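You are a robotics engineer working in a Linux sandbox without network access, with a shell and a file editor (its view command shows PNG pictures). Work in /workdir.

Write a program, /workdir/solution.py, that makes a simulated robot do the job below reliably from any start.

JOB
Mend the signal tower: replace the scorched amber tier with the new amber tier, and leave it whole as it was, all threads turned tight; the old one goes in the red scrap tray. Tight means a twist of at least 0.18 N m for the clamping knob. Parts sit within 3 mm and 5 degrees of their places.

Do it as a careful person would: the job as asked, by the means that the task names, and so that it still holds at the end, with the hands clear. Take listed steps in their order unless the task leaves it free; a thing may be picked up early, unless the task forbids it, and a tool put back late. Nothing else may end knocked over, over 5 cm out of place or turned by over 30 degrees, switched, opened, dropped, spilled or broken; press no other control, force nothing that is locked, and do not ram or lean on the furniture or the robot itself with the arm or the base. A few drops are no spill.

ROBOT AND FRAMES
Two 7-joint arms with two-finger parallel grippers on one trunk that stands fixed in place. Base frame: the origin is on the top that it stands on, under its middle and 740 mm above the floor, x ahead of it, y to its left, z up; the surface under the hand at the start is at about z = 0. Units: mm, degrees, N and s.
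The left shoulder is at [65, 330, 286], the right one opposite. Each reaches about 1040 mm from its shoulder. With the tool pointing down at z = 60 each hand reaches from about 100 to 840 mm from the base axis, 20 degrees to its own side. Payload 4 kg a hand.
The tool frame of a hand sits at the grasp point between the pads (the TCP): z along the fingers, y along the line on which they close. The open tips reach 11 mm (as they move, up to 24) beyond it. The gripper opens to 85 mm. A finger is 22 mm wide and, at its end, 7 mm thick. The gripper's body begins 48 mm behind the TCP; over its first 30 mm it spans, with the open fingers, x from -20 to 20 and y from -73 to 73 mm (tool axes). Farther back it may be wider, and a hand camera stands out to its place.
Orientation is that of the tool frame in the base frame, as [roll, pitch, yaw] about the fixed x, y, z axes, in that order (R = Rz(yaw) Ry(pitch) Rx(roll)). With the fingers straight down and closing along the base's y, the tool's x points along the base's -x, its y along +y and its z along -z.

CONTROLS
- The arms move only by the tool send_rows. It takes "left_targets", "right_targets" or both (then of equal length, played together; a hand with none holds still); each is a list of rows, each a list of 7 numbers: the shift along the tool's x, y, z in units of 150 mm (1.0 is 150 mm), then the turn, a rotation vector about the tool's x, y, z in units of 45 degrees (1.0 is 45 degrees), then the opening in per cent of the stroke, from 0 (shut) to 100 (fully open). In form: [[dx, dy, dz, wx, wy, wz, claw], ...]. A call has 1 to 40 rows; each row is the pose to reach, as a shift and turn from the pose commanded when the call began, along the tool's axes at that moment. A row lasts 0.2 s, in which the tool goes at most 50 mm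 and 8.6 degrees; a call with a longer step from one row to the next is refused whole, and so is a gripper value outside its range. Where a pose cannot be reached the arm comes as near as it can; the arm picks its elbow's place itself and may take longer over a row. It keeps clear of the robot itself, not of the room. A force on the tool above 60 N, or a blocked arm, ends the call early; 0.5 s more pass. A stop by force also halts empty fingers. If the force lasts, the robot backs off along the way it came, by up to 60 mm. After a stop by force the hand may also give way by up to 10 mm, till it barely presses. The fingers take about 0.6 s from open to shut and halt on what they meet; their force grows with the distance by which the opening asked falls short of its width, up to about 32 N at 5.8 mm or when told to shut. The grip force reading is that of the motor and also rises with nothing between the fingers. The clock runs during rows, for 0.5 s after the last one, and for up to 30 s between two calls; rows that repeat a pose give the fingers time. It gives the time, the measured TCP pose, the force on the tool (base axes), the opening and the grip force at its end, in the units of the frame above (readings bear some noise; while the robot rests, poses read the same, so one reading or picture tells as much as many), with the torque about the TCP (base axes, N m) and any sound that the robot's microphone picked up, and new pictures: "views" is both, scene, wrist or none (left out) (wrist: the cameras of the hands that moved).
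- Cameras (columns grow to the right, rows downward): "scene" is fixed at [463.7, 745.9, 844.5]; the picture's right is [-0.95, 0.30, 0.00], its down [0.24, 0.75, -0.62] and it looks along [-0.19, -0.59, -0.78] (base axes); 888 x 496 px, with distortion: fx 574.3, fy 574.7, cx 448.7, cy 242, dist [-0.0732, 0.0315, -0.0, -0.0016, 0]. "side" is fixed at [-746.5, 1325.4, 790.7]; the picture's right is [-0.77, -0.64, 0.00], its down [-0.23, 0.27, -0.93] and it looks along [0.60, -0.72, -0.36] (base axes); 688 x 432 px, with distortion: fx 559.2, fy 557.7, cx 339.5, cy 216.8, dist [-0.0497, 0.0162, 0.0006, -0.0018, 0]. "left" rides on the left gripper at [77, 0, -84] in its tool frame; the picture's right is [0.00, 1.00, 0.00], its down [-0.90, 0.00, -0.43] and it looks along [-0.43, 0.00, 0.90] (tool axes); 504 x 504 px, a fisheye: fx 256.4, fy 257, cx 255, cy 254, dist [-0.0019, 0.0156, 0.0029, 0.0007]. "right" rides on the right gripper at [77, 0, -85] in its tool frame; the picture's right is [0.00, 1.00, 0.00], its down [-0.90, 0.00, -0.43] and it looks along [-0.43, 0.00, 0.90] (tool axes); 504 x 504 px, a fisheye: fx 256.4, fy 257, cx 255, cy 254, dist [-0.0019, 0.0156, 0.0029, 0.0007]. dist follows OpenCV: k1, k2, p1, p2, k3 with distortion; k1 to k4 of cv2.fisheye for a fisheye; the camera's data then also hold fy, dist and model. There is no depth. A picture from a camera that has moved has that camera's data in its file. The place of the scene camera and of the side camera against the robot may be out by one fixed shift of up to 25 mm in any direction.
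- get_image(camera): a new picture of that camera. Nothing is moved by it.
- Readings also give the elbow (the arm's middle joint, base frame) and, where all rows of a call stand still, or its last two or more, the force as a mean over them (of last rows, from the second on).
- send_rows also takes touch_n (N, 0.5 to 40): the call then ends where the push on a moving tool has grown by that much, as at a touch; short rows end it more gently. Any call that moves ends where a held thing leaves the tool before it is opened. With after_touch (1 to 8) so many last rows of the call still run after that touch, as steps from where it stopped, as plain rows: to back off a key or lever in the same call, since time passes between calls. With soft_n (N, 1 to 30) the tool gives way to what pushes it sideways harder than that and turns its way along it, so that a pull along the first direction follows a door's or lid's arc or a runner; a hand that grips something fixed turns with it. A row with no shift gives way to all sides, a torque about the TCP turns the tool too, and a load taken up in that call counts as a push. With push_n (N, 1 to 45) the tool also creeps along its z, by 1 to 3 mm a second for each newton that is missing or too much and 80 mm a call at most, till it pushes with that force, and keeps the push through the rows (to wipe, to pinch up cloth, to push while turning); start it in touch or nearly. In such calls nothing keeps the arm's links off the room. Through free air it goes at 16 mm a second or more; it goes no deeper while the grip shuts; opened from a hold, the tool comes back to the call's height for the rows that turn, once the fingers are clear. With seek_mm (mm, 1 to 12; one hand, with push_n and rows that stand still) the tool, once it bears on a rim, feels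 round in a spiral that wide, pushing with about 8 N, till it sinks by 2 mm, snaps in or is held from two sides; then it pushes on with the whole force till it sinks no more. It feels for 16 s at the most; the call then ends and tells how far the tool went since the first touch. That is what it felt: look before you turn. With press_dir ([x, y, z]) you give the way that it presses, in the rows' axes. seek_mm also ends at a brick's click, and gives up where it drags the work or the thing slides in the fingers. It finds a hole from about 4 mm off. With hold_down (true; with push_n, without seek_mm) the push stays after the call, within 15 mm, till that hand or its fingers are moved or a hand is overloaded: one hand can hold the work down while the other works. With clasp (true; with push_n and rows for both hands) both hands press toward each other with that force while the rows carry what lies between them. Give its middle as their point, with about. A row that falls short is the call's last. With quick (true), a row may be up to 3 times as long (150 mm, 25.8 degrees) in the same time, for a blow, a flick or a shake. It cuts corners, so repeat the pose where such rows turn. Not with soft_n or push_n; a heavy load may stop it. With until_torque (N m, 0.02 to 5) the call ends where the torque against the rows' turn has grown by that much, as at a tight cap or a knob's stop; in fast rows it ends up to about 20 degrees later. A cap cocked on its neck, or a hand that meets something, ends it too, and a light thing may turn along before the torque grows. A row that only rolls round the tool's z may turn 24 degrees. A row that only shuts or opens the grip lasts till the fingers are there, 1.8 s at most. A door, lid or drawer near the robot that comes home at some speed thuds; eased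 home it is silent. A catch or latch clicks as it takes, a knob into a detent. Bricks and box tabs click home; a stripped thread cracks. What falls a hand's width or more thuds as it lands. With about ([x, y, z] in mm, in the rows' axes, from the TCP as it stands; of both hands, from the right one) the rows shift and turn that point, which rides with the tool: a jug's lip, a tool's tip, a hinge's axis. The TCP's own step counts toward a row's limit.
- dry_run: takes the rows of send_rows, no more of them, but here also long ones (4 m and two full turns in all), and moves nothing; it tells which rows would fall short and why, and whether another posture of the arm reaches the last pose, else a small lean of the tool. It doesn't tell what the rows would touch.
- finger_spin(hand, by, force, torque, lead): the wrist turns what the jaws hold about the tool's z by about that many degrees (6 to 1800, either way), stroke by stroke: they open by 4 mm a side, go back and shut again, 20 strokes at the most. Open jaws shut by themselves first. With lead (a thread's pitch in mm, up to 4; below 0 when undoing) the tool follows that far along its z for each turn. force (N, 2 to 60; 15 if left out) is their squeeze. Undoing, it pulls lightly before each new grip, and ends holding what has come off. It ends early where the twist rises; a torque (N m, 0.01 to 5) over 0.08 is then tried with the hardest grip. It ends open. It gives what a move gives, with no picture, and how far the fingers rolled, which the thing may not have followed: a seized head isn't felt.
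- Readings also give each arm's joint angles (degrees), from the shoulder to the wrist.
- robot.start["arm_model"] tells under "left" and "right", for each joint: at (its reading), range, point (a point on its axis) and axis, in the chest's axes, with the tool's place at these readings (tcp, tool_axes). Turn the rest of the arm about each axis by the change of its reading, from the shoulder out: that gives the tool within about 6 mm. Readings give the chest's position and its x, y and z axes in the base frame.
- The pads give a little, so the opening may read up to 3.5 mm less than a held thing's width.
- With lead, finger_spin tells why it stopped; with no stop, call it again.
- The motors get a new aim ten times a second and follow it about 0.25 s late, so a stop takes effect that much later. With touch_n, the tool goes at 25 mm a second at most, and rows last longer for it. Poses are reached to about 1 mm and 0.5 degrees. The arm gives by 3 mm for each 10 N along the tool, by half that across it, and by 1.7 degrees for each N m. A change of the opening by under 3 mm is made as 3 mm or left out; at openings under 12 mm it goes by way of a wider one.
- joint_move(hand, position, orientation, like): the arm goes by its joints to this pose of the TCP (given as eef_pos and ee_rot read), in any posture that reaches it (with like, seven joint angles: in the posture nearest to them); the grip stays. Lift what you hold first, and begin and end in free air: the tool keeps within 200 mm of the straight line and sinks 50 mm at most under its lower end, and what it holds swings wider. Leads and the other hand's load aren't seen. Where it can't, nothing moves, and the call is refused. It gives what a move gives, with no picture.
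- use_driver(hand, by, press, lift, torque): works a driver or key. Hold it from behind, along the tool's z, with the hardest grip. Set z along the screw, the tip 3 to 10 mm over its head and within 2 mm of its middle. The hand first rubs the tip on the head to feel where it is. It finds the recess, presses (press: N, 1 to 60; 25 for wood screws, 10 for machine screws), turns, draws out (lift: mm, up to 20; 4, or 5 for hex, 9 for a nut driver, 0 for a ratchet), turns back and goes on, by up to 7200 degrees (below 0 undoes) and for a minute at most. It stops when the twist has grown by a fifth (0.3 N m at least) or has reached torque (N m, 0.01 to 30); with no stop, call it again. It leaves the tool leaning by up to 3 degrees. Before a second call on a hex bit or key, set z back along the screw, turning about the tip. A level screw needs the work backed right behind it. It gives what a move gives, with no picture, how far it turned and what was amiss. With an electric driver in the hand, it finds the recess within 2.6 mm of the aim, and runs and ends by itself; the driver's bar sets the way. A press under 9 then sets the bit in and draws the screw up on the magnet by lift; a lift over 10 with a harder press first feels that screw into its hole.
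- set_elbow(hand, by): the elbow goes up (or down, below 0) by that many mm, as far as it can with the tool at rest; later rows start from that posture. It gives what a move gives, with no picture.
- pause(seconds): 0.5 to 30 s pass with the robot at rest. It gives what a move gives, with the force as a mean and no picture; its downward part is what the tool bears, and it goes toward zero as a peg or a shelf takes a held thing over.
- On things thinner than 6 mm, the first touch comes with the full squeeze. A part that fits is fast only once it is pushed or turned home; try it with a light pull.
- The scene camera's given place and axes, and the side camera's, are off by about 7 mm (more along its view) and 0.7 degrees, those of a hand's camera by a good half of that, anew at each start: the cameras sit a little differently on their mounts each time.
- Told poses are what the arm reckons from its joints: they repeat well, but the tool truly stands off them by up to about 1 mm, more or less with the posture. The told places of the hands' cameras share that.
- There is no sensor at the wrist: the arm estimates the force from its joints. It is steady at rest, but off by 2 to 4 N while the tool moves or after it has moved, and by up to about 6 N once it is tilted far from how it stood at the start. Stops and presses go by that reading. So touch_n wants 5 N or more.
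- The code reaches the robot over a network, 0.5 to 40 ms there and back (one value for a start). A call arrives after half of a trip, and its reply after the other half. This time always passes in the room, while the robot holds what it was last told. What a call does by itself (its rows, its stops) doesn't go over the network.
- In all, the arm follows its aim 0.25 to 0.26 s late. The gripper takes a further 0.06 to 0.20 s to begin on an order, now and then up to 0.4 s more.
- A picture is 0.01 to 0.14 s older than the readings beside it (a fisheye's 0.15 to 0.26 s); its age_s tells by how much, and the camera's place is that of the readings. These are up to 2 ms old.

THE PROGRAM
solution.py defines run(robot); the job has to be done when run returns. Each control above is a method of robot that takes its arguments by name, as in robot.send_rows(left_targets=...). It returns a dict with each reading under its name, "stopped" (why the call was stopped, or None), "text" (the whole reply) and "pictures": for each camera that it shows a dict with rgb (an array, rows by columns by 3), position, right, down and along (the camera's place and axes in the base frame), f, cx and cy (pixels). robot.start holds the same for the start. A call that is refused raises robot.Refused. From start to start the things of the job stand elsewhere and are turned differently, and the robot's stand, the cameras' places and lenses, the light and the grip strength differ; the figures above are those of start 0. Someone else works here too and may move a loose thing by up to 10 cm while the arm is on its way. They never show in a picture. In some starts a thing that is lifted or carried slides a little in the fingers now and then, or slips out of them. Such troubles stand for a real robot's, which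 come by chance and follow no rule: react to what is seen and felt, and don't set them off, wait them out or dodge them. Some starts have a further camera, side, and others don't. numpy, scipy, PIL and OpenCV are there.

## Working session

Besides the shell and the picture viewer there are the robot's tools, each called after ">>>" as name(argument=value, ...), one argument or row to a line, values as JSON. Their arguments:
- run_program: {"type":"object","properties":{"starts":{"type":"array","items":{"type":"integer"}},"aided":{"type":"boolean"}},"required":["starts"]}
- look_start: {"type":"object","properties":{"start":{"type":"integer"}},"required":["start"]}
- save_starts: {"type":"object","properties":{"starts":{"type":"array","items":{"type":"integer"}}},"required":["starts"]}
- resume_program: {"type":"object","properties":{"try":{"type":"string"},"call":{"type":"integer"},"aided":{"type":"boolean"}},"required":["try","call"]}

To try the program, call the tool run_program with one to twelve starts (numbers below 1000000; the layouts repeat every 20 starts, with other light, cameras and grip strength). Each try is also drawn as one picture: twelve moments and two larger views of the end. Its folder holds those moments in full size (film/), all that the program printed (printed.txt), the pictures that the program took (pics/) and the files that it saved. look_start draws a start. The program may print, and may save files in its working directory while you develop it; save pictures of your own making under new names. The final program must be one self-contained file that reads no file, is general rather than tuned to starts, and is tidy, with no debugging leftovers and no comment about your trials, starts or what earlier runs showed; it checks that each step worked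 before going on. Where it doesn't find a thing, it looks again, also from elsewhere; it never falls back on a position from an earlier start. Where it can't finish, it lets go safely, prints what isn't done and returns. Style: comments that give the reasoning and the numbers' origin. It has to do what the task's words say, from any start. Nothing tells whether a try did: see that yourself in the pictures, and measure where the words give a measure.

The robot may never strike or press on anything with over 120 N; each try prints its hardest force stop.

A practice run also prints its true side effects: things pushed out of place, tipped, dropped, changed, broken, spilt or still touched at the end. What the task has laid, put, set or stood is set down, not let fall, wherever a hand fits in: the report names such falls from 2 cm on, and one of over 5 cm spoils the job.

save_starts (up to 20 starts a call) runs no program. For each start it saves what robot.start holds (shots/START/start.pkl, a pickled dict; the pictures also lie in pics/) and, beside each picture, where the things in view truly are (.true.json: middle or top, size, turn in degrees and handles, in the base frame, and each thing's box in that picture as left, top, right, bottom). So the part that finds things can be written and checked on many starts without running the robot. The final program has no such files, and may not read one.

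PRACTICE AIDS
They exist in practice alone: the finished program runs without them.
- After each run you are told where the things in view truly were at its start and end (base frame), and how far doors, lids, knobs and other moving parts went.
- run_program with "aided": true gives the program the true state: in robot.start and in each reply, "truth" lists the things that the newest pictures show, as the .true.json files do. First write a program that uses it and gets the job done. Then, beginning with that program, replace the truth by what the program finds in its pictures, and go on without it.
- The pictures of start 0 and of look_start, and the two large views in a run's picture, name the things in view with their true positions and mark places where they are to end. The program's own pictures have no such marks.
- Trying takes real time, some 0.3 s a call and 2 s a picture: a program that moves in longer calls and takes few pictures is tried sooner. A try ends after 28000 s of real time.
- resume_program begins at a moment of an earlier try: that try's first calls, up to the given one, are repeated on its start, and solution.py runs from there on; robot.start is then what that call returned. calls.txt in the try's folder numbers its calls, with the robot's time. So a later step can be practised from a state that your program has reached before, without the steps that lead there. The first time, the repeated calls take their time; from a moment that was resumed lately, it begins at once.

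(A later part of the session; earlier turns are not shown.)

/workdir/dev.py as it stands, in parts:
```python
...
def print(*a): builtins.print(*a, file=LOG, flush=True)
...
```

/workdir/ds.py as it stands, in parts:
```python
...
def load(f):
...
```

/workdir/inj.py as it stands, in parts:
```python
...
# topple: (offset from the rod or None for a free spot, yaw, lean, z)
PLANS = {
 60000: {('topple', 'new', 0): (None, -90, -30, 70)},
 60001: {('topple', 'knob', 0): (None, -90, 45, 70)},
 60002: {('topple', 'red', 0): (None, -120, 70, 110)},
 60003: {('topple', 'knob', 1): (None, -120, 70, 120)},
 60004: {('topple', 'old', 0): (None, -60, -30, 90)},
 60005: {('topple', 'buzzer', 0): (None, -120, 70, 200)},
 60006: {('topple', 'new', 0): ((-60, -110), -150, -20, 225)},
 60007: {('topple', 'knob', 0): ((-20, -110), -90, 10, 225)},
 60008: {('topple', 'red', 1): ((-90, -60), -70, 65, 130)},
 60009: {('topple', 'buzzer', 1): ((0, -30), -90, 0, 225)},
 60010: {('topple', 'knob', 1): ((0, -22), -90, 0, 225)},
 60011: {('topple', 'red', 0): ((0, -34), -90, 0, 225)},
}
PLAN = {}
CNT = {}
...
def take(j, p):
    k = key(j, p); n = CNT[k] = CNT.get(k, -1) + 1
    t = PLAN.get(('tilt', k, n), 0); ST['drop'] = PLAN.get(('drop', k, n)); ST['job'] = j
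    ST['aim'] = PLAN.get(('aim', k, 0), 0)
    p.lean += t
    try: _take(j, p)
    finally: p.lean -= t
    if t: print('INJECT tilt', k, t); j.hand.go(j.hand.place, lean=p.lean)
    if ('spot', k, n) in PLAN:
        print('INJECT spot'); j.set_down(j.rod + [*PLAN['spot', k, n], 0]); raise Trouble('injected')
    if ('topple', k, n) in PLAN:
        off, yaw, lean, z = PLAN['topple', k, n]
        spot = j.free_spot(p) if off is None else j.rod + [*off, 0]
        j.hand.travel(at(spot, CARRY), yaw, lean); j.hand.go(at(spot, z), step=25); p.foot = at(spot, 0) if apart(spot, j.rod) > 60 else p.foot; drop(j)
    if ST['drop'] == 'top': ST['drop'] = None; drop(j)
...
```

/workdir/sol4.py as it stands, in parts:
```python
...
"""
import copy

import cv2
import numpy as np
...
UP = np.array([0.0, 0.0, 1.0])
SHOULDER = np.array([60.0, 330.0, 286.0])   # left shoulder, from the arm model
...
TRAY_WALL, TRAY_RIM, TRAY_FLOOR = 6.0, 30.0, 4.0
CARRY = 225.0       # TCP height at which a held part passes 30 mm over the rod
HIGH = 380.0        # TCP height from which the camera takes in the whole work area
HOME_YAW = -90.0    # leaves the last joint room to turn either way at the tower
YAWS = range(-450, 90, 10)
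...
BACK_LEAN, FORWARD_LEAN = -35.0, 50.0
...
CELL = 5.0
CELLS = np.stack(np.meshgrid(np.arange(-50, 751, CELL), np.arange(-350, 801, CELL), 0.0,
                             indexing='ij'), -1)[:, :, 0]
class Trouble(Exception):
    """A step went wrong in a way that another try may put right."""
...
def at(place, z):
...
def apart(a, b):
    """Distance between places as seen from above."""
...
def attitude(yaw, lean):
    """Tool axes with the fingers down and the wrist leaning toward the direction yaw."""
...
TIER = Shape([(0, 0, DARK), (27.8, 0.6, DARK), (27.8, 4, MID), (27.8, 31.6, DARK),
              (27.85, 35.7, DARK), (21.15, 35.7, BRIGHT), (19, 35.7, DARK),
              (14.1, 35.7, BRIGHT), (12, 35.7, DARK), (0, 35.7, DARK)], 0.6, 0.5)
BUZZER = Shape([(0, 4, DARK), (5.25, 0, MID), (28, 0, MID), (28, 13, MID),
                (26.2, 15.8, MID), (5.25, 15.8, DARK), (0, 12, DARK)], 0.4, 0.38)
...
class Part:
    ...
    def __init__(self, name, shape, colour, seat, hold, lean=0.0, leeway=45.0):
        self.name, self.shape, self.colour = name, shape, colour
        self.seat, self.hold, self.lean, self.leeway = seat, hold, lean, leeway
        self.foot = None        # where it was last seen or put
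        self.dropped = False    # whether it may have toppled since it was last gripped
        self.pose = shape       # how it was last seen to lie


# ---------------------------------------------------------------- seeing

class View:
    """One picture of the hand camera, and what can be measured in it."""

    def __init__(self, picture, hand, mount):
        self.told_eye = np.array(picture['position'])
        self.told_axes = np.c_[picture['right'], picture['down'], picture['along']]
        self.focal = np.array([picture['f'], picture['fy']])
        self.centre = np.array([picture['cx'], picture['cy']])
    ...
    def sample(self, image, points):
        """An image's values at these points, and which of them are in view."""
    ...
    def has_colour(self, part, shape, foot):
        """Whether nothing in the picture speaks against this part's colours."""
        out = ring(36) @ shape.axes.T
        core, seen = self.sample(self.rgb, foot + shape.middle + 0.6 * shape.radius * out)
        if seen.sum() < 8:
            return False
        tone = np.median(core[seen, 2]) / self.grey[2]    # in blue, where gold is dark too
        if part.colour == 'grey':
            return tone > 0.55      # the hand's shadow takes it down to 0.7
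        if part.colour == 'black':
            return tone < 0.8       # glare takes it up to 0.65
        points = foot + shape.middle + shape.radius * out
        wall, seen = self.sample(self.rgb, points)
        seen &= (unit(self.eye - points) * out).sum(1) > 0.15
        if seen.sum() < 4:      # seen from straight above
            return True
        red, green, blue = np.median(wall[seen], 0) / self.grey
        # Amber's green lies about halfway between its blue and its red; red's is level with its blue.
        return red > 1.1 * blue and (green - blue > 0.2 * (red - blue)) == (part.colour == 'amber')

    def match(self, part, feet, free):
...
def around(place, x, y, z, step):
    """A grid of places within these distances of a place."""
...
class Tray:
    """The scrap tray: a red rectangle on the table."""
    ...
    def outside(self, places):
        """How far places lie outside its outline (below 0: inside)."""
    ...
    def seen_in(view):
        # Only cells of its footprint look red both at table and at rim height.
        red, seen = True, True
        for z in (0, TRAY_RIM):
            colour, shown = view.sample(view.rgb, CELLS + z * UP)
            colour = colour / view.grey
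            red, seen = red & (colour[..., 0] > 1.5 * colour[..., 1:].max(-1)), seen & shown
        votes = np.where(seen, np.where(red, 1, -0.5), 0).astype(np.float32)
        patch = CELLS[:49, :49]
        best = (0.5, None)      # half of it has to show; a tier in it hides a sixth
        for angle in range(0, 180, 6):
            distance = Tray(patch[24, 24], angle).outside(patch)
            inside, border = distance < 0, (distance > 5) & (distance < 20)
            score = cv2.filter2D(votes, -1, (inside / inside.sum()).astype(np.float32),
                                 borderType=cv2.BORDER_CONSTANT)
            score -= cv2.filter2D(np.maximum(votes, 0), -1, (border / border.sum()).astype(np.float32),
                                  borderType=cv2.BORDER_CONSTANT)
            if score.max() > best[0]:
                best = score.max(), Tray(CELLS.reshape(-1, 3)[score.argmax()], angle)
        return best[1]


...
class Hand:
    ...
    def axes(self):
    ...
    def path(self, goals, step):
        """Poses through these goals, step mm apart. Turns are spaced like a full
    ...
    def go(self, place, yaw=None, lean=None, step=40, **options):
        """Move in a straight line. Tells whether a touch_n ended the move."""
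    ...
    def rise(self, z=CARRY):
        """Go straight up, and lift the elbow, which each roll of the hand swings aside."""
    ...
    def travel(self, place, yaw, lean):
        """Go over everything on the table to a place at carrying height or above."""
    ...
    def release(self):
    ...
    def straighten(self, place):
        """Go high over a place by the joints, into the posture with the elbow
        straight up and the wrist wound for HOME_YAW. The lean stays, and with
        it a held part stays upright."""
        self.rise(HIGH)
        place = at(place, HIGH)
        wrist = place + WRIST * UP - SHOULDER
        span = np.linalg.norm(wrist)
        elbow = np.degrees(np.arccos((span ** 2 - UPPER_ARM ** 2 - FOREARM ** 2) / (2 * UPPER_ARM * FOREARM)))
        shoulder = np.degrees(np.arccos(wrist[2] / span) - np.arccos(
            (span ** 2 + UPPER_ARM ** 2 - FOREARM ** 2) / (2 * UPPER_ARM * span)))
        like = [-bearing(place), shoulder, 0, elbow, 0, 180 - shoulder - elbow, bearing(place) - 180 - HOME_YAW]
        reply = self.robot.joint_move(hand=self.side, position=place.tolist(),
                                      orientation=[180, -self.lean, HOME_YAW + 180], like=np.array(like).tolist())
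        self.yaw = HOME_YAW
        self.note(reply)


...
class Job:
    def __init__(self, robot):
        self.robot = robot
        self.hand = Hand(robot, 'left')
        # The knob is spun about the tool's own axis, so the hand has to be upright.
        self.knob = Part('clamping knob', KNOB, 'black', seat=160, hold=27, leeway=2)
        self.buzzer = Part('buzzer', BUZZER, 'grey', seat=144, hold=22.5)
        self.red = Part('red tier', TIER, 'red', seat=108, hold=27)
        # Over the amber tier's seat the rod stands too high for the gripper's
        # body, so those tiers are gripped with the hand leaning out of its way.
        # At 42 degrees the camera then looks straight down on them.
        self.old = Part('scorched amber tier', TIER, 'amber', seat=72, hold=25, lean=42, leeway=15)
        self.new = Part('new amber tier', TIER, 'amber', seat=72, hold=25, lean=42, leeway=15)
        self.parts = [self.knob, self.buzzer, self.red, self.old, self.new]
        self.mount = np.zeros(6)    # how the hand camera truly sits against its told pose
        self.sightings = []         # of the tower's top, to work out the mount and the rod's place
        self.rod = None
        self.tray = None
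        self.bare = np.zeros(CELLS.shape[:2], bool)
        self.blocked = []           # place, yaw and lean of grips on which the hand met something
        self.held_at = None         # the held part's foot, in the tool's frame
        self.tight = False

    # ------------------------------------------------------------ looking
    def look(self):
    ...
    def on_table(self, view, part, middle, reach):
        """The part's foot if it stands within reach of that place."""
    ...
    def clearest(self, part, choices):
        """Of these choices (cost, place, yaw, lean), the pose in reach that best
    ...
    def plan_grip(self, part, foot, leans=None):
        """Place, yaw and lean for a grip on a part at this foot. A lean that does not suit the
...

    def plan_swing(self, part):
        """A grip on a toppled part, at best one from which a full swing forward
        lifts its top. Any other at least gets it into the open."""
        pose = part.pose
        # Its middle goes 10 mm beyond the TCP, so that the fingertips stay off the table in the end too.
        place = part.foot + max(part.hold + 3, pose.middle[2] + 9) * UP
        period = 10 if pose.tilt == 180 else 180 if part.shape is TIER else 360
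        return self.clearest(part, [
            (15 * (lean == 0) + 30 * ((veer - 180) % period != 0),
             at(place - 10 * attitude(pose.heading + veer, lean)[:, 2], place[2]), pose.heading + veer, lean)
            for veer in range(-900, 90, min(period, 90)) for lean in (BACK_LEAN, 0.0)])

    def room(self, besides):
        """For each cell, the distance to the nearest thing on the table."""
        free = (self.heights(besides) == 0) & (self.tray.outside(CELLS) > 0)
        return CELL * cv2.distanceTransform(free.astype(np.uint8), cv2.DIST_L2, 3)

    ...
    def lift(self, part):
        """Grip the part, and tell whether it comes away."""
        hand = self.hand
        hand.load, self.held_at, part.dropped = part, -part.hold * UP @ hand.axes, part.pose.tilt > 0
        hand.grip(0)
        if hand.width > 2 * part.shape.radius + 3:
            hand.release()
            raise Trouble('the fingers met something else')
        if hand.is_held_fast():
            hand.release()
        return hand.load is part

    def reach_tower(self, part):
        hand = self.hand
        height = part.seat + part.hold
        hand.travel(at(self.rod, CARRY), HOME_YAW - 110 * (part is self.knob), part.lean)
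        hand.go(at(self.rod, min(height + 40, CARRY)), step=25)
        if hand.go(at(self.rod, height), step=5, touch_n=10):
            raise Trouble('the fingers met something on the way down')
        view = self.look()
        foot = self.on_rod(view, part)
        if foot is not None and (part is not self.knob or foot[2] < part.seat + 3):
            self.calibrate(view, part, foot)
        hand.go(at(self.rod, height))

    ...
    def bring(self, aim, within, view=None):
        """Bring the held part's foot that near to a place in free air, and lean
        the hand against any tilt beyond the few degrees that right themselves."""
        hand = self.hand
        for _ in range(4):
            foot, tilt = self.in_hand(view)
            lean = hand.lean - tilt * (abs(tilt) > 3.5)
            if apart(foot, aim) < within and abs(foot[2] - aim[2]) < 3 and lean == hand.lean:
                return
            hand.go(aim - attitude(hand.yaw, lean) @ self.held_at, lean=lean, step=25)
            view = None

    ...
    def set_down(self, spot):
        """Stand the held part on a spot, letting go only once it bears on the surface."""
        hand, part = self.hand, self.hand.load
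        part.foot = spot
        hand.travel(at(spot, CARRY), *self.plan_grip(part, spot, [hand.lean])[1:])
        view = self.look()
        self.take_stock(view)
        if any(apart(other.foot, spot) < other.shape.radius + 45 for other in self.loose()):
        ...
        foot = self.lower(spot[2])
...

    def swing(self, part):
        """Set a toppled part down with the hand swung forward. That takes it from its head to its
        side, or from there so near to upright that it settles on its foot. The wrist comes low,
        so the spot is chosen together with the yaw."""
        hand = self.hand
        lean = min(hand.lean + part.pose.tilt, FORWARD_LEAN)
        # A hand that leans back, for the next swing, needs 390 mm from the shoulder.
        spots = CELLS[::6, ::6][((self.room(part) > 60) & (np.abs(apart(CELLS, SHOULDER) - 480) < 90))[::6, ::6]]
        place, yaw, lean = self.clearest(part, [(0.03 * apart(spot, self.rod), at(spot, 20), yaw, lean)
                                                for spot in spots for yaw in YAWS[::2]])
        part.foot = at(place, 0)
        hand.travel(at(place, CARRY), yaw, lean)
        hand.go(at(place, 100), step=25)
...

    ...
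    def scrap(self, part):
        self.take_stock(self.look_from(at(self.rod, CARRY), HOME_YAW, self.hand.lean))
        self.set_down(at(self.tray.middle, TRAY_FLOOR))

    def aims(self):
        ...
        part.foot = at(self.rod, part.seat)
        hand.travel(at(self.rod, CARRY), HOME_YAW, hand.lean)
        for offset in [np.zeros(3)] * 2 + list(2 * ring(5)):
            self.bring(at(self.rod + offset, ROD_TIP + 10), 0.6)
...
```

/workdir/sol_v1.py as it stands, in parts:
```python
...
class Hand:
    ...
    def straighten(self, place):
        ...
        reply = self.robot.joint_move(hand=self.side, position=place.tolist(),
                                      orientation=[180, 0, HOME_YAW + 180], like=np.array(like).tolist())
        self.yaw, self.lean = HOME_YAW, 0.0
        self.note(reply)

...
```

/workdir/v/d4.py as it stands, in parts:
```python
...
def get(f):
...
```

View /workdir/v/x1.png

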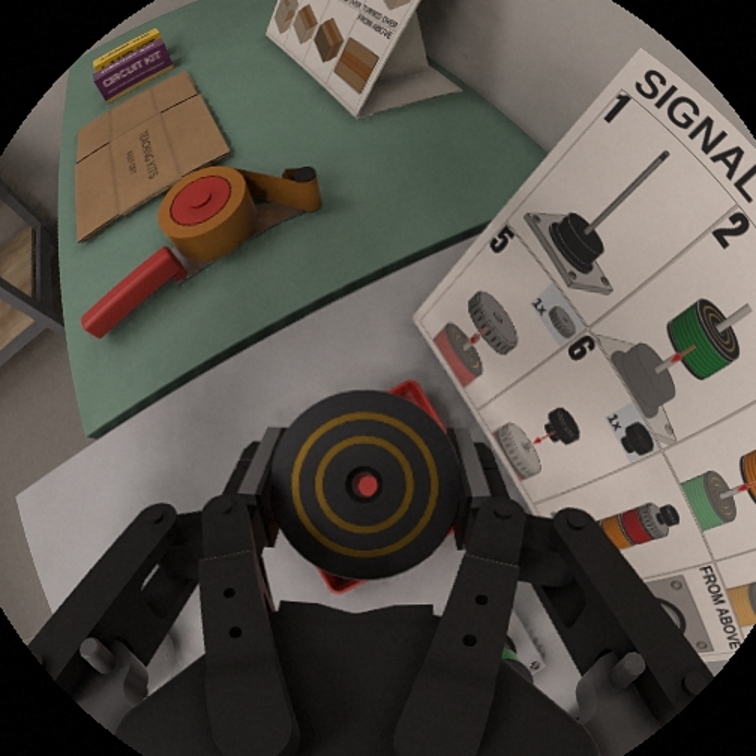

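```bash
cd /workdir
cat > v/t1.py <<'E'
from d4 import *
import re
from multiprocessing import Pool
def score(view, strict):
    red, seen = True, True
    for z in (0, TRAY_RIM):
        colour, shown = view.sample(view.rgb, CELLS + z * UP)
        r,g,b = np.moveaxis(colour / view.grey,-1,0)
        ok = r > 1.5*np.maximum(g,b)
        if strict: ok &= (g-b < 0.2*(r-b))
        red, seen = red & ok, seen & shown
    votes = np.where(seen, np.where(red, 1, -0.5), 0).astype(np.float32)
    patch = CELLS[:49, :49]; best=(-9,None)
    for angle in range(0, 180, 18):
        distance = Tray(patch[24, 24], angle).outside(patch)
        inside, border = distance < 0, (distance > 5) & (distance < 20)
        s = cv2.filter2D(votes, -1, (inside / inside.sum()).astype(np.float32), borderType=cv2.BORDER_CONSTANT)
        s -= cv2.filter2D(np.maximum(votes, 0), -1, (border / border.sum()).astype(np.float32), borderType=cv2.BORDER_CONSTANT)
        if s.max()>best[0]: best=s.max(),CELLS.reshape(-1,3)[s.argmax()]
    return best
def one(run):
    m=re.search(r'survey tray \[\s*([\d.]+)\s+([\d.]+)',open(run+'/log.txt').read())
    if not m: return []
    t=np.array([float(m[1]),float(m[2])]); out=[]
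    for f in sorted(glob.glob(run+'/*.pkl')):
        if not re.search('lookouts|survey|views|scrap|set_down',f): continue
        try: v,tr=get(f)
        except Exception as e: continue
        a=score(v,0); b=score(v,1)
        out.append((f,a[0],apart(a[1],t),b[0],apart(b[1],t),*b[1][:2]))
    return out
runs=[os.path.dirname(p) for p in sorted(glob.glob('/workdir/runs/0[13]*/log.txt'))]
cv2.setNumThreads(1)
with Pool(2) as P: R=sum(P.map(one,runs[-64:]),[])
pickle.dump(R,open('t1.pkl','wb'))
A=np.array([r[1:] for r in R]); print(len(A))
for n,(s,d) in dict(old=(A[:,0],A[:,1]),strict=(A[:,2],A[:,3])).items():
    print(n,'true>0.5',((s>.5)&(d<30)).sum(),'false top',np.sort(s[d>=30])[::-1][:12])
for r in sorted([r for r in R if r[4]>=30],key=lambda r:-r[3])[:6]: print(r)
E
cd v; timeout 570 python3 t1.py
```

```text
1874
old true>0.5 1107 false top [0.69 0.66 0.61 0.57 0.54 0.53 0.53 0.5  0.5  0.49 0.49 0.49]
strict true>0.5 1051 false top [0.25 0.06 0.06 0.06 0.06 0.06 0.06 0.05 0.05 0.05 0.05 0.05]
('/workdir/runs/037_start60007/045_views.pkl', np.float32(0.48263118), np.float64(76.15773105863909), np.float32(0.25243467), np.float64(95.0), np.float64(275.0), np.float64(370.0))
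('/workdir/runs/037_start60002/020_views.pkl', np.float32(0.06274008), np.float64(398.4971769034255), np.float32(0.06274008), np.float64(398.4971769034255), np.float64(750.0), np.float64(250.0))
('/workdir/runs/011_start20202/025_views.pkl', np.float32(0.062099874), np.float64(393.7321424522006), np.float32(0.062099874), np.float64(393.7321424522006), np.float64(745.0), np.float64(250.0))
('/workdir/runs/011_start20202/042_views.pkl', np.float32(0.05958731), np.float64(395.28470752104744), np.float32(0.05958731), np.float64(395.28470752104744), np.float64(745.0), np.float64(245.0))
('/workdir/runs/016_start30002/022_set_down.pkl', np.float32(0.057666697), np.float64(396.8941924493227), np.float32(0.057666697), np.float64(396.8941924493227), np.float64(745.0), np.float64(240.0))
('/workdir/runs/011_start20404/047_views.pkl', np.float32(0.056482673), np.float64(368.4087403957729), np.float32(0.056482673), np.float64(368.4087403957729), np.float64(720.0), np.float64(260.0))
```

```bash
cd /workdir/v; python3 - <<'E'
import pickle,numpy as np,os,collections
R=pickle.load(open('t1.pkl','rb'))
A=np.array([r[1:] for r in R])
for lo,hi in ((.2,.3),(.3,.4),(.4,.5),(.5,.6),(.6,1)):
    m=(A[:,2]>lo)&(A[:,2]<=hi); print(lo,m.sum(),np.percentile(A[m,3],[50,90,100]).round(0))
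B=collections.defaultdict(list)
for r in R:
    if 'survey' in r[0] or 'lookouts' in r[0]: B[os.path.dirname(r[0])].append((r[1],r[3]))
print(sorted((round(float(max(x[1] for x in v)),2),round(float(max(x[0] for x in v)),2)) for v in B.values())[:10])
d=sorted(R,key=lambda r:r[3]-r[1] if r[2]<30 else 0)[:8]
for r in d: print(r[0][14:],np.round(r[1:],2))
E
```

```text
0.2 10 [ 5. 18. 95.]
0.3 18 [5. 7. 7.]
0.4 62 [5. 5. 7.]
0.5 166 [ 5.  7. 16.]
0.6 885 [ 5.  7. 21.]
[(0.97, 0.97), (0.99, 0.99), (0.99, 0.99), (1.0, 1.0), (1.0, 1.0), (1.0, 1.0), (1.0, 1.0), (1.0, 1.0), (1.0, 1.0), (1.0, 1.0)]
013_start30000/033_views.pkl [  0.64   5.     0.43   5.   365.   420.  ]
016_start32000/029_views.pkl [  0.63   5.     0.42   5.   365.   420.  ]
037_start60000/029_views.pkl [  0.64   5.     0.44   5.   365.   420.  ]
011_start8014/033_views.pkl [5.70e-01 7.07e+00 3.80e-01 7.07e+00 3.65e+02 4.15e+02]
016_start30010/033_views.pkl [  0.62   5.     0.43   5.   365.   370.  ]
014_start30010/036_views.pkl [  0.6    5.     0.41   5.   365.   370.  ]
013_start30010/040_views.pkl [  0.6    5.     0.42   5.   365.   370.  ]
016_start32005/029_views.pkl [  0.63   5.     0.46   5.   365.   370.  ]
```

```bash
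cd /workdir; grep -H "INJECT drop" runs/01[346]_*/log.txt | cut -c1-120; ls runs/013_start30000 | grep -v pkl; cat runs/013_start30000/printed.txt | tail -5
```

```text
runs/013_start30002/log.txt:INJECT drop clamping knob [363.3 180.5 229.4]
runs/013_start30003/log.txt:INJECT drop new amber tier [410.2 138.4  54.9]
runs/013_start30003/log.txt:INJECT drop buzzer [305.9 144.8  53.1]
runs/013_start30003/log.txt:INJECT drop clamping knob [490.8 344.9  56.9]
runs/013_start30004/log.txt:INJECT drop clamping knob [385.3 109.7 223.9]
runs/013_start30005/log.txt:INJECT drop buzzer [345.   -0.2 224.4]
runs/013_start30005/log.txt:INJECT drop red tier [425.2 -59.8 223.7]
runs/013_start30005/log.txt:INJECT drop new amber tier [246.9  30.3 225.9]
runs/013_start30006/log.txt:INJECT drop scorched amber tier [365.  180.  224.6]
runs/013_start30006/log.txt:INJECT drop new amber tier [365.4 180.1 224.9]
runs/013_start30007/log.txt:INJECT drop scorched amber tier [364.3 180.4 224.7]
runs/013_start30007/log.txt:INJECT drop red tier [353.7  -9.  225.3]
runs/013_start30007/log.txt:INJECT drop buzzer [478.4 254.2 226. ]
runs/013_start30008/log.txt:INJECT drop buzzer [364.9 279.9 224.9]
runs/013_start30008/log.txt:INJECT drop red tier [364.5 279.5 225.6]
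runs/013_start30008/log.txt:INJECT drop scorched amber tier [364.2 279.9 225.4]
runs/013_start30009/log.txt:INJECT drop clamping knob [286.1  61.5 225. ]
runs/013_start30010/log.txt:INJECT drop buzzer [364.7 180.5 196.7]
runs/013_start30010/log.txt:INJECT drop red tier [364.2 180.6 165. ]
runs/013_start30010/log.txt:INJECT drop scorched amber tier [364.9 180.5 127.2]
runs/013_start30010/log.txt:INJECT drop clamping knob [365.  179.7 225.4]
runs/013_start30011/log.txt:INJECT drop clamping knob [363.4 180.4 224.5]
runs/014_start30002/log.txt:INJECT drop clamping knob [365.2 179.5 230.8]
runs/014_start30010/log.txt:INJECT drop red tier [364.  180.3 164.7]
runs/014_start30010/log.txt:INJECT drop scorched amber tier [364.3 180.1 127.4]
runs/014_start30010/log.txt:INJECT drop clamping knob [364.9 180.3 225.1]
runs/014_start30011/log.txt:INJECT drop clamping knob [363.  179.9 224.3]
runs/016_start30002/log.txt:INJECT drop clamping knob [364.7 180.4 232.1]
runs/016_start30010/log.txt:INJECT drop red tier [364.3 180.9 167.1]
runs/016_start30010/log.txt:INJECT drop scorched amber tier [364.  180.2 129. ]
runs/016_start30010/log.txt:INJECT drop clamping knob [364.9 180.3 224.9]
runs/016_start30011/log.txt:INJECT drop clamping knob [364.  180.3 224.9]
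calls.txt
film
film.png
log.txt
map.png
pics
printed.txt
solution.py
INJECT tilt buzzer 8
INJECT tilt new 10
INJECT tilt red -10
INJECT tilt knob 8
The tower is mended, and the scorched tier is in the tray.
```

```bash
cd /workdir; cp sol4.py v/sol4_037.py; python3 - <<'E'
s=open('sol4.py').read()
def rep(a,b,n=1):
    global s
    assert s.count(a)==n,(a,s.count(a))
    s=s.replace(a,b)

rep('''import copy

import cv2''','''import contextlib
import copy

import cv2''')

# tray colour
rep('''            colour, shown = view.sample(view.rgb, CELLS + z * UP)
            colour = colour / view.grey
            red, seen = red & (colour[..., 0] > 1.5 * colour[..., 1:].max(-1)), seen & shown
''','''            colour, shown = view.sample(view.rgb, CELLS + z * UP)
            colour = colour / view.grey
            red &= (colour[..., 0] > 1.5 * colour[..., 1:].max(-1)) & ~is_amber(colour)
            seen &= shown
''')
rep("best = (0.5, None)      # half of it has to show; a tier in it hides a sixth",
    "best = (0.4, None)      # about half of it has to show; a tier in it hides a sixth")
rep('''        red, green, blue = np.median(wall[seen], 0) / self.grey
        # Amber's green lies about halfway between its blue and its red; red's is level with its blue.
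        return red > 1.1 * blue and (green - blue > 0.2 * (red - blue)) == (part.colour == 'amber')
''','''        colour = np.median(wall[seen], 0) / self.grey
        return colour[0] > 1.1 * colour[2] and is_amber(colour) == (part.colour == 'amber')
''')
rep('''# ---------------------------------------------------------------- seeing

''','''# ---------------------------------------------------------------- seeing

def is_amber(colour):
    """Amber's green lies about halfway between its blue and its red; red's is level with its blue."""
    red, green, blue = np.moveaxis(colour, -1, 0)
    return green - blue > 0.2 * (red - blue)


''')

# straighten
rep('''        """Go high over a place by the joints, into the posture with the elbow
        straight up and the wrist wound for HOME_YAW. The lean stays, and with
        it a held part stays upright."""
        self.rise(HIGH)
''','''        """Go high over a place by the joints, into the posture with the hand
        upright, the elbow straight up and the wrist wound for HOME_YAW."""
        # A move by the joints may sink on its way, so it starts as high as the arm gets.
        with contextlib.suppress(OutOfReach):
            self.go(at(self.place, max(self.place[2], HIGH)), lean=0.0, step=25)
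''')
rep('''                                      orientation=[180, -self.lean, HOME_YAW + 180], like=np.array(like).tolist())
        self.yaw = HOME_YAW
''','''                                      orientation=[180, 0, HOME_YAW + 180], like=np.array(like).tolist())
        self.yaw, self.lean = HOME_YAW, 0.0
''')
rep('''                hand.release()
            hand.rise()
            if straighten:
''','''                hand.release()
            with contextlib.suppress(OutOfReach):
                hand.rise()
            if straighten:
''')

# held lean
rep('''        self.held_at = None         # the held part's foot, in the tool's frame
''','''        self.held_at = None         # the held part's foot, in the tool's frame
        self.held_lean = 0.0        # the lean at which the held part is upright, or nearest to it
''')
rep('''        hand.load, self.held_at, part.dropped = part, -part.hold * UP @ hand.axes, part.pose.tilt > 0
''','''        hand.load, part.dropped = part, part.pose.tilt > 0
        self.held_at = -part.hold * UP @ hand.axes
        self.held_lean = part.best_swing(hand.axes)[0] if part.pose.tilt else hand.lean
''')
rep('''            lean = hand.lean - tilt * (abs(tilt) > 3.5)
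            if apart(foot, aim) < within and abs(foot[2] - aim[2]) < 3 and lean == hand.lean:
''','''            lean = self.held_lean = hand.lean - tilt * (abs(tilt) > 3.5)
            if apart(foot, aim) < within and abs(foot[2] - aim[2]) < 3 and lean == hand.lean:
''')
rep("*self.plan_grip(part, spot, [hand.lean])[1:])","*self.plan_grip(part, spot, [self.held_lean])[1:])")
rep("HOME_YAW, self.hand.lean))","HOME_YAW, self.held_lean))")
rep("        hand.travel(at(self.rod, CARRY), HOME_YAW, hand.lean)\n","        hand.travel(at(self.rod, CARRY), HOME_YAW, self.held_lean)\n")

# swings
rep('''        self.pose = shape       # how it was last seen to lie
''','''        self.pose = shape       # how it was last seen to lie

    def best_swing(self, axes):
        """Gripped as it lies by a hand with these axes: the lean that sets it
        most nearly upright, and the tilt that is then left."""
        # On its rim the buzzer would stay standing, but it holds the hand high enough to swing on.
        leans = np.arange(BACK_LEAN, FORWARD_LEAN + 25 * (self.shape is BUZZER) + 1, 5)
        rises = np.array([attitude(0, lean)[2] for lean in leans]) @ (self.pose.axes[:, 2] @ axes)
        tilts = np.degrees(np.arccos(np.clip(np.abs(rises) if self.shape is TIER else rises, -1, 1)))
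        return leans[tilts.argmin()], tilts.min()
''')
a=s.index("    def plan_swing(self, part):"); b=s.index("    def room(self, besides):")
s=s[:a]+'''    def plan_swing(self, part):
        """A grip on a toppled part, at best one from which a swing stands it
        up. Any other at least gets it into the open."""
        pose = part.pose
        # Its middle goes 10 mm beyond the TCP, so that the fingertips stay off the table in the end too.
        place = part.foot + max(part.hold + 3, pose.middle[2] + 9) * UP
        yaws = YAWS if pose.tilt == 180 else pose.heading + np.arange(-900, 90, 90)
        return self.clearest(part, [(0.4 * part.best_swing(attitude(yaw, lean))[1],
                                     at(place - 10 * attitude(yaw, lean)[:, 2], place[2]), yaw, lean)
                                    for yaw in yaws for lean in (BACK_LEAN, 0.0, FORWARD_LEAN)])

'''+s[b:]
a=s.index("    def swing(self, part):"); b=s.index("        part.foot = at(place, 0)\n        hand.travel(at(place, CARRY), yaw, lean)")
s=s[:a]+'''    def swing(self, part):
        """Set a toppled part down with the hand swung over. That takes it from its head to its
        side, or from there so near to upright that it settles on its foot. The wrist comes low,
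        so the spot is chosen together with the yaw."""
        hand, room = self.hand, self.room(part)[::6, ::6]
        # Another swing may follow, which wants room all round and 390 mm from the shoulder.
        fit = (room > 50) & (np.abs(apart(CELLS[::6, ::6], SHOULDER) - 460) < 70)
        place, yaw, lean = self.clearest(part, [
            (0.02 * apart(spot, self.rod) - 0.15 * min(free, 130), at(spot, 22), yaw, self.held_lean)
            for spot, free in zip(CELLS[::6, ::6][fit], room[fit]) for yaw in YAWS[::2]])
'''+s[b:]

# last look only for upright parts
rep('''                    raise Trouble('the fingers met something on the way down')
                foot = self.on_table(self.look(), part, part.foot, 18)
''','''                    raise Trouble('the fingers met something on the way down')
                if pose.tilt and not above:     # the fingers hide too much of it now
                    return
                foot = self.on_table(self.look(), part, part.foot, 18)
''')
open('sol4.py','w').write(s)
E
python3 -c "import sol4"; grep -n "hand.lean\|held_lean" sol4.py
```

```text
619:        # body, so those tiers are gripped with the hand leaning out of its way.
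631:        self.held_lean = 0.0        # the lean at which the held part is upright, or nearest to it
926:        self.held_lean = part.best_swing(hand.axes)[0] if part.pose.tilt else hand.lean
987:            lean = self.held_lean = hand.lean - tilt * (abs(tilt) > 3.5)
988:            if apart(foot, aim) < within and abs(foot[2] - aim[2]) < 3 and lean == hand.lean:
1008:        hand.travel(at(spot, CARRY), *self.plan_grip(part, spot, [self.held_lean])[1:])
1029:            (0.02 * apart(spot, self.rod) - 0.15 * min(free, 130), at(spot, 22), yaw, self.held_lean)
1049:        self.take_stock(self.look_from(at(self.rod, CARRY), HOME_YAW, self.held_lean))
1057:        hand.travel(at(self.rod, CARRY), HOME_YAW, self.held_lean)
1060:            if abs(hand.lean - part.lean) > part.leeway:
```

```bash
cd /workdir; python3 - <<'E'
s=open('sol4.py').read()
a=s.index("        # On its rim the buzzer would stay standing"); b=s.index("        return leans[tilts.argmin()], tilts.min()")
s=s[:a]+'''        # The buzzer holds the hand high enough to swing further, and needs that to get over its rim.
        leans = np.arange(BACK_LEAN, FORWARD_LEAN + 25 * (self.shape is BUZZER) + 1, 5)
        rises = np.array([attitude(0, lean)[2] for lean in leans]) @ (self.pose.axes[:, 2] @ axes)
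        tilts = np.degrees(np.arccos(np.clip(np.abs(rises) if self.shape is TIER else rises, -1, 1)))
        if self.shape is BUZZER:    # from 74 degrees on it would stay there, and roll; better no swing at all
            tilts = np.where(tilts < 74, tilts, 360 - tilts)
'''+s[b:]
open('sol4.py','w').write(s)
s=open('inj.py').read()
a=s.index("PLANS = {"); b=s.index("PLAN = {}")
s=s[:a]+'''PLANS = {
 60100: {('topple', 'new', 0): ((0, -260), -90, -35, 45)},
 60101: {('topple', 'knob', 0): (None, -90, 45, 70)},
 60102: {('topple', 'red', 0): ((-20, -115), -90, 75, 45)},
 60103: {('topple', 'knob', 1): (None, -120, 70, 120)},
 60104: {('topple', 'old', 0): ((30, -260), -200, -35, 45)},
 60105: {('topple', 'old', 0): ((0, 190), -90, 42, 150)},
 60106: {('topple', 'red', 1): ((-40, -180), -200, 75, 45)},
 60107: {('topple', 'knob', 0): ((-10, -100), -90, 55, 40)},
 60108: {('topple', 'new', 0): ((0, -240), -270, -35, 45)},
 60109: {('topple', 'buzzer', 1): ((0, -30), -90, 0, 225)},
 60110: {('topple', 'red', 0): ((-110, -60), -60, 75, 45)},
 60111: {('topple', 'knob', 1): ((-60, -150), -150, 50, 32)},
}
'''+s[b:]
s=s.replace('''        j.hand.travel(at(spot, CARRY), yaw, lean); j.hand.go''','''        if z < 100:
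            spot, yaw, lean = j.clearest(p, [(abs(y - yaw) / 10 + np.linalg.norm(d) / 5, at(spot + d, z), y, lean) for y in YAWS for d in around(np.zeros(3), 60, 60, 0, 30) if j.room(p)[tuple(np.rint((spot + d - CELLS[0, 0])[:2] / CELL).astype(int))] > 36])
            print('INJECT at', spot, yaw, lean)
        j.hand.travel(at(spot, CARRY), yaw, lean); j.hand.go''')
s=s.replace("        if z < 100:\n","        if z < 100:\n            RM = j.room(p)\n").replace("if j.room(p)[tuple","if RM[tuple")
open('inj.py','w').write(s)
E
cat sol4.py dev.py inj.py > solution.py; python3 -c "import solution"; rm -f log.txt
```

```text
(no output)
```

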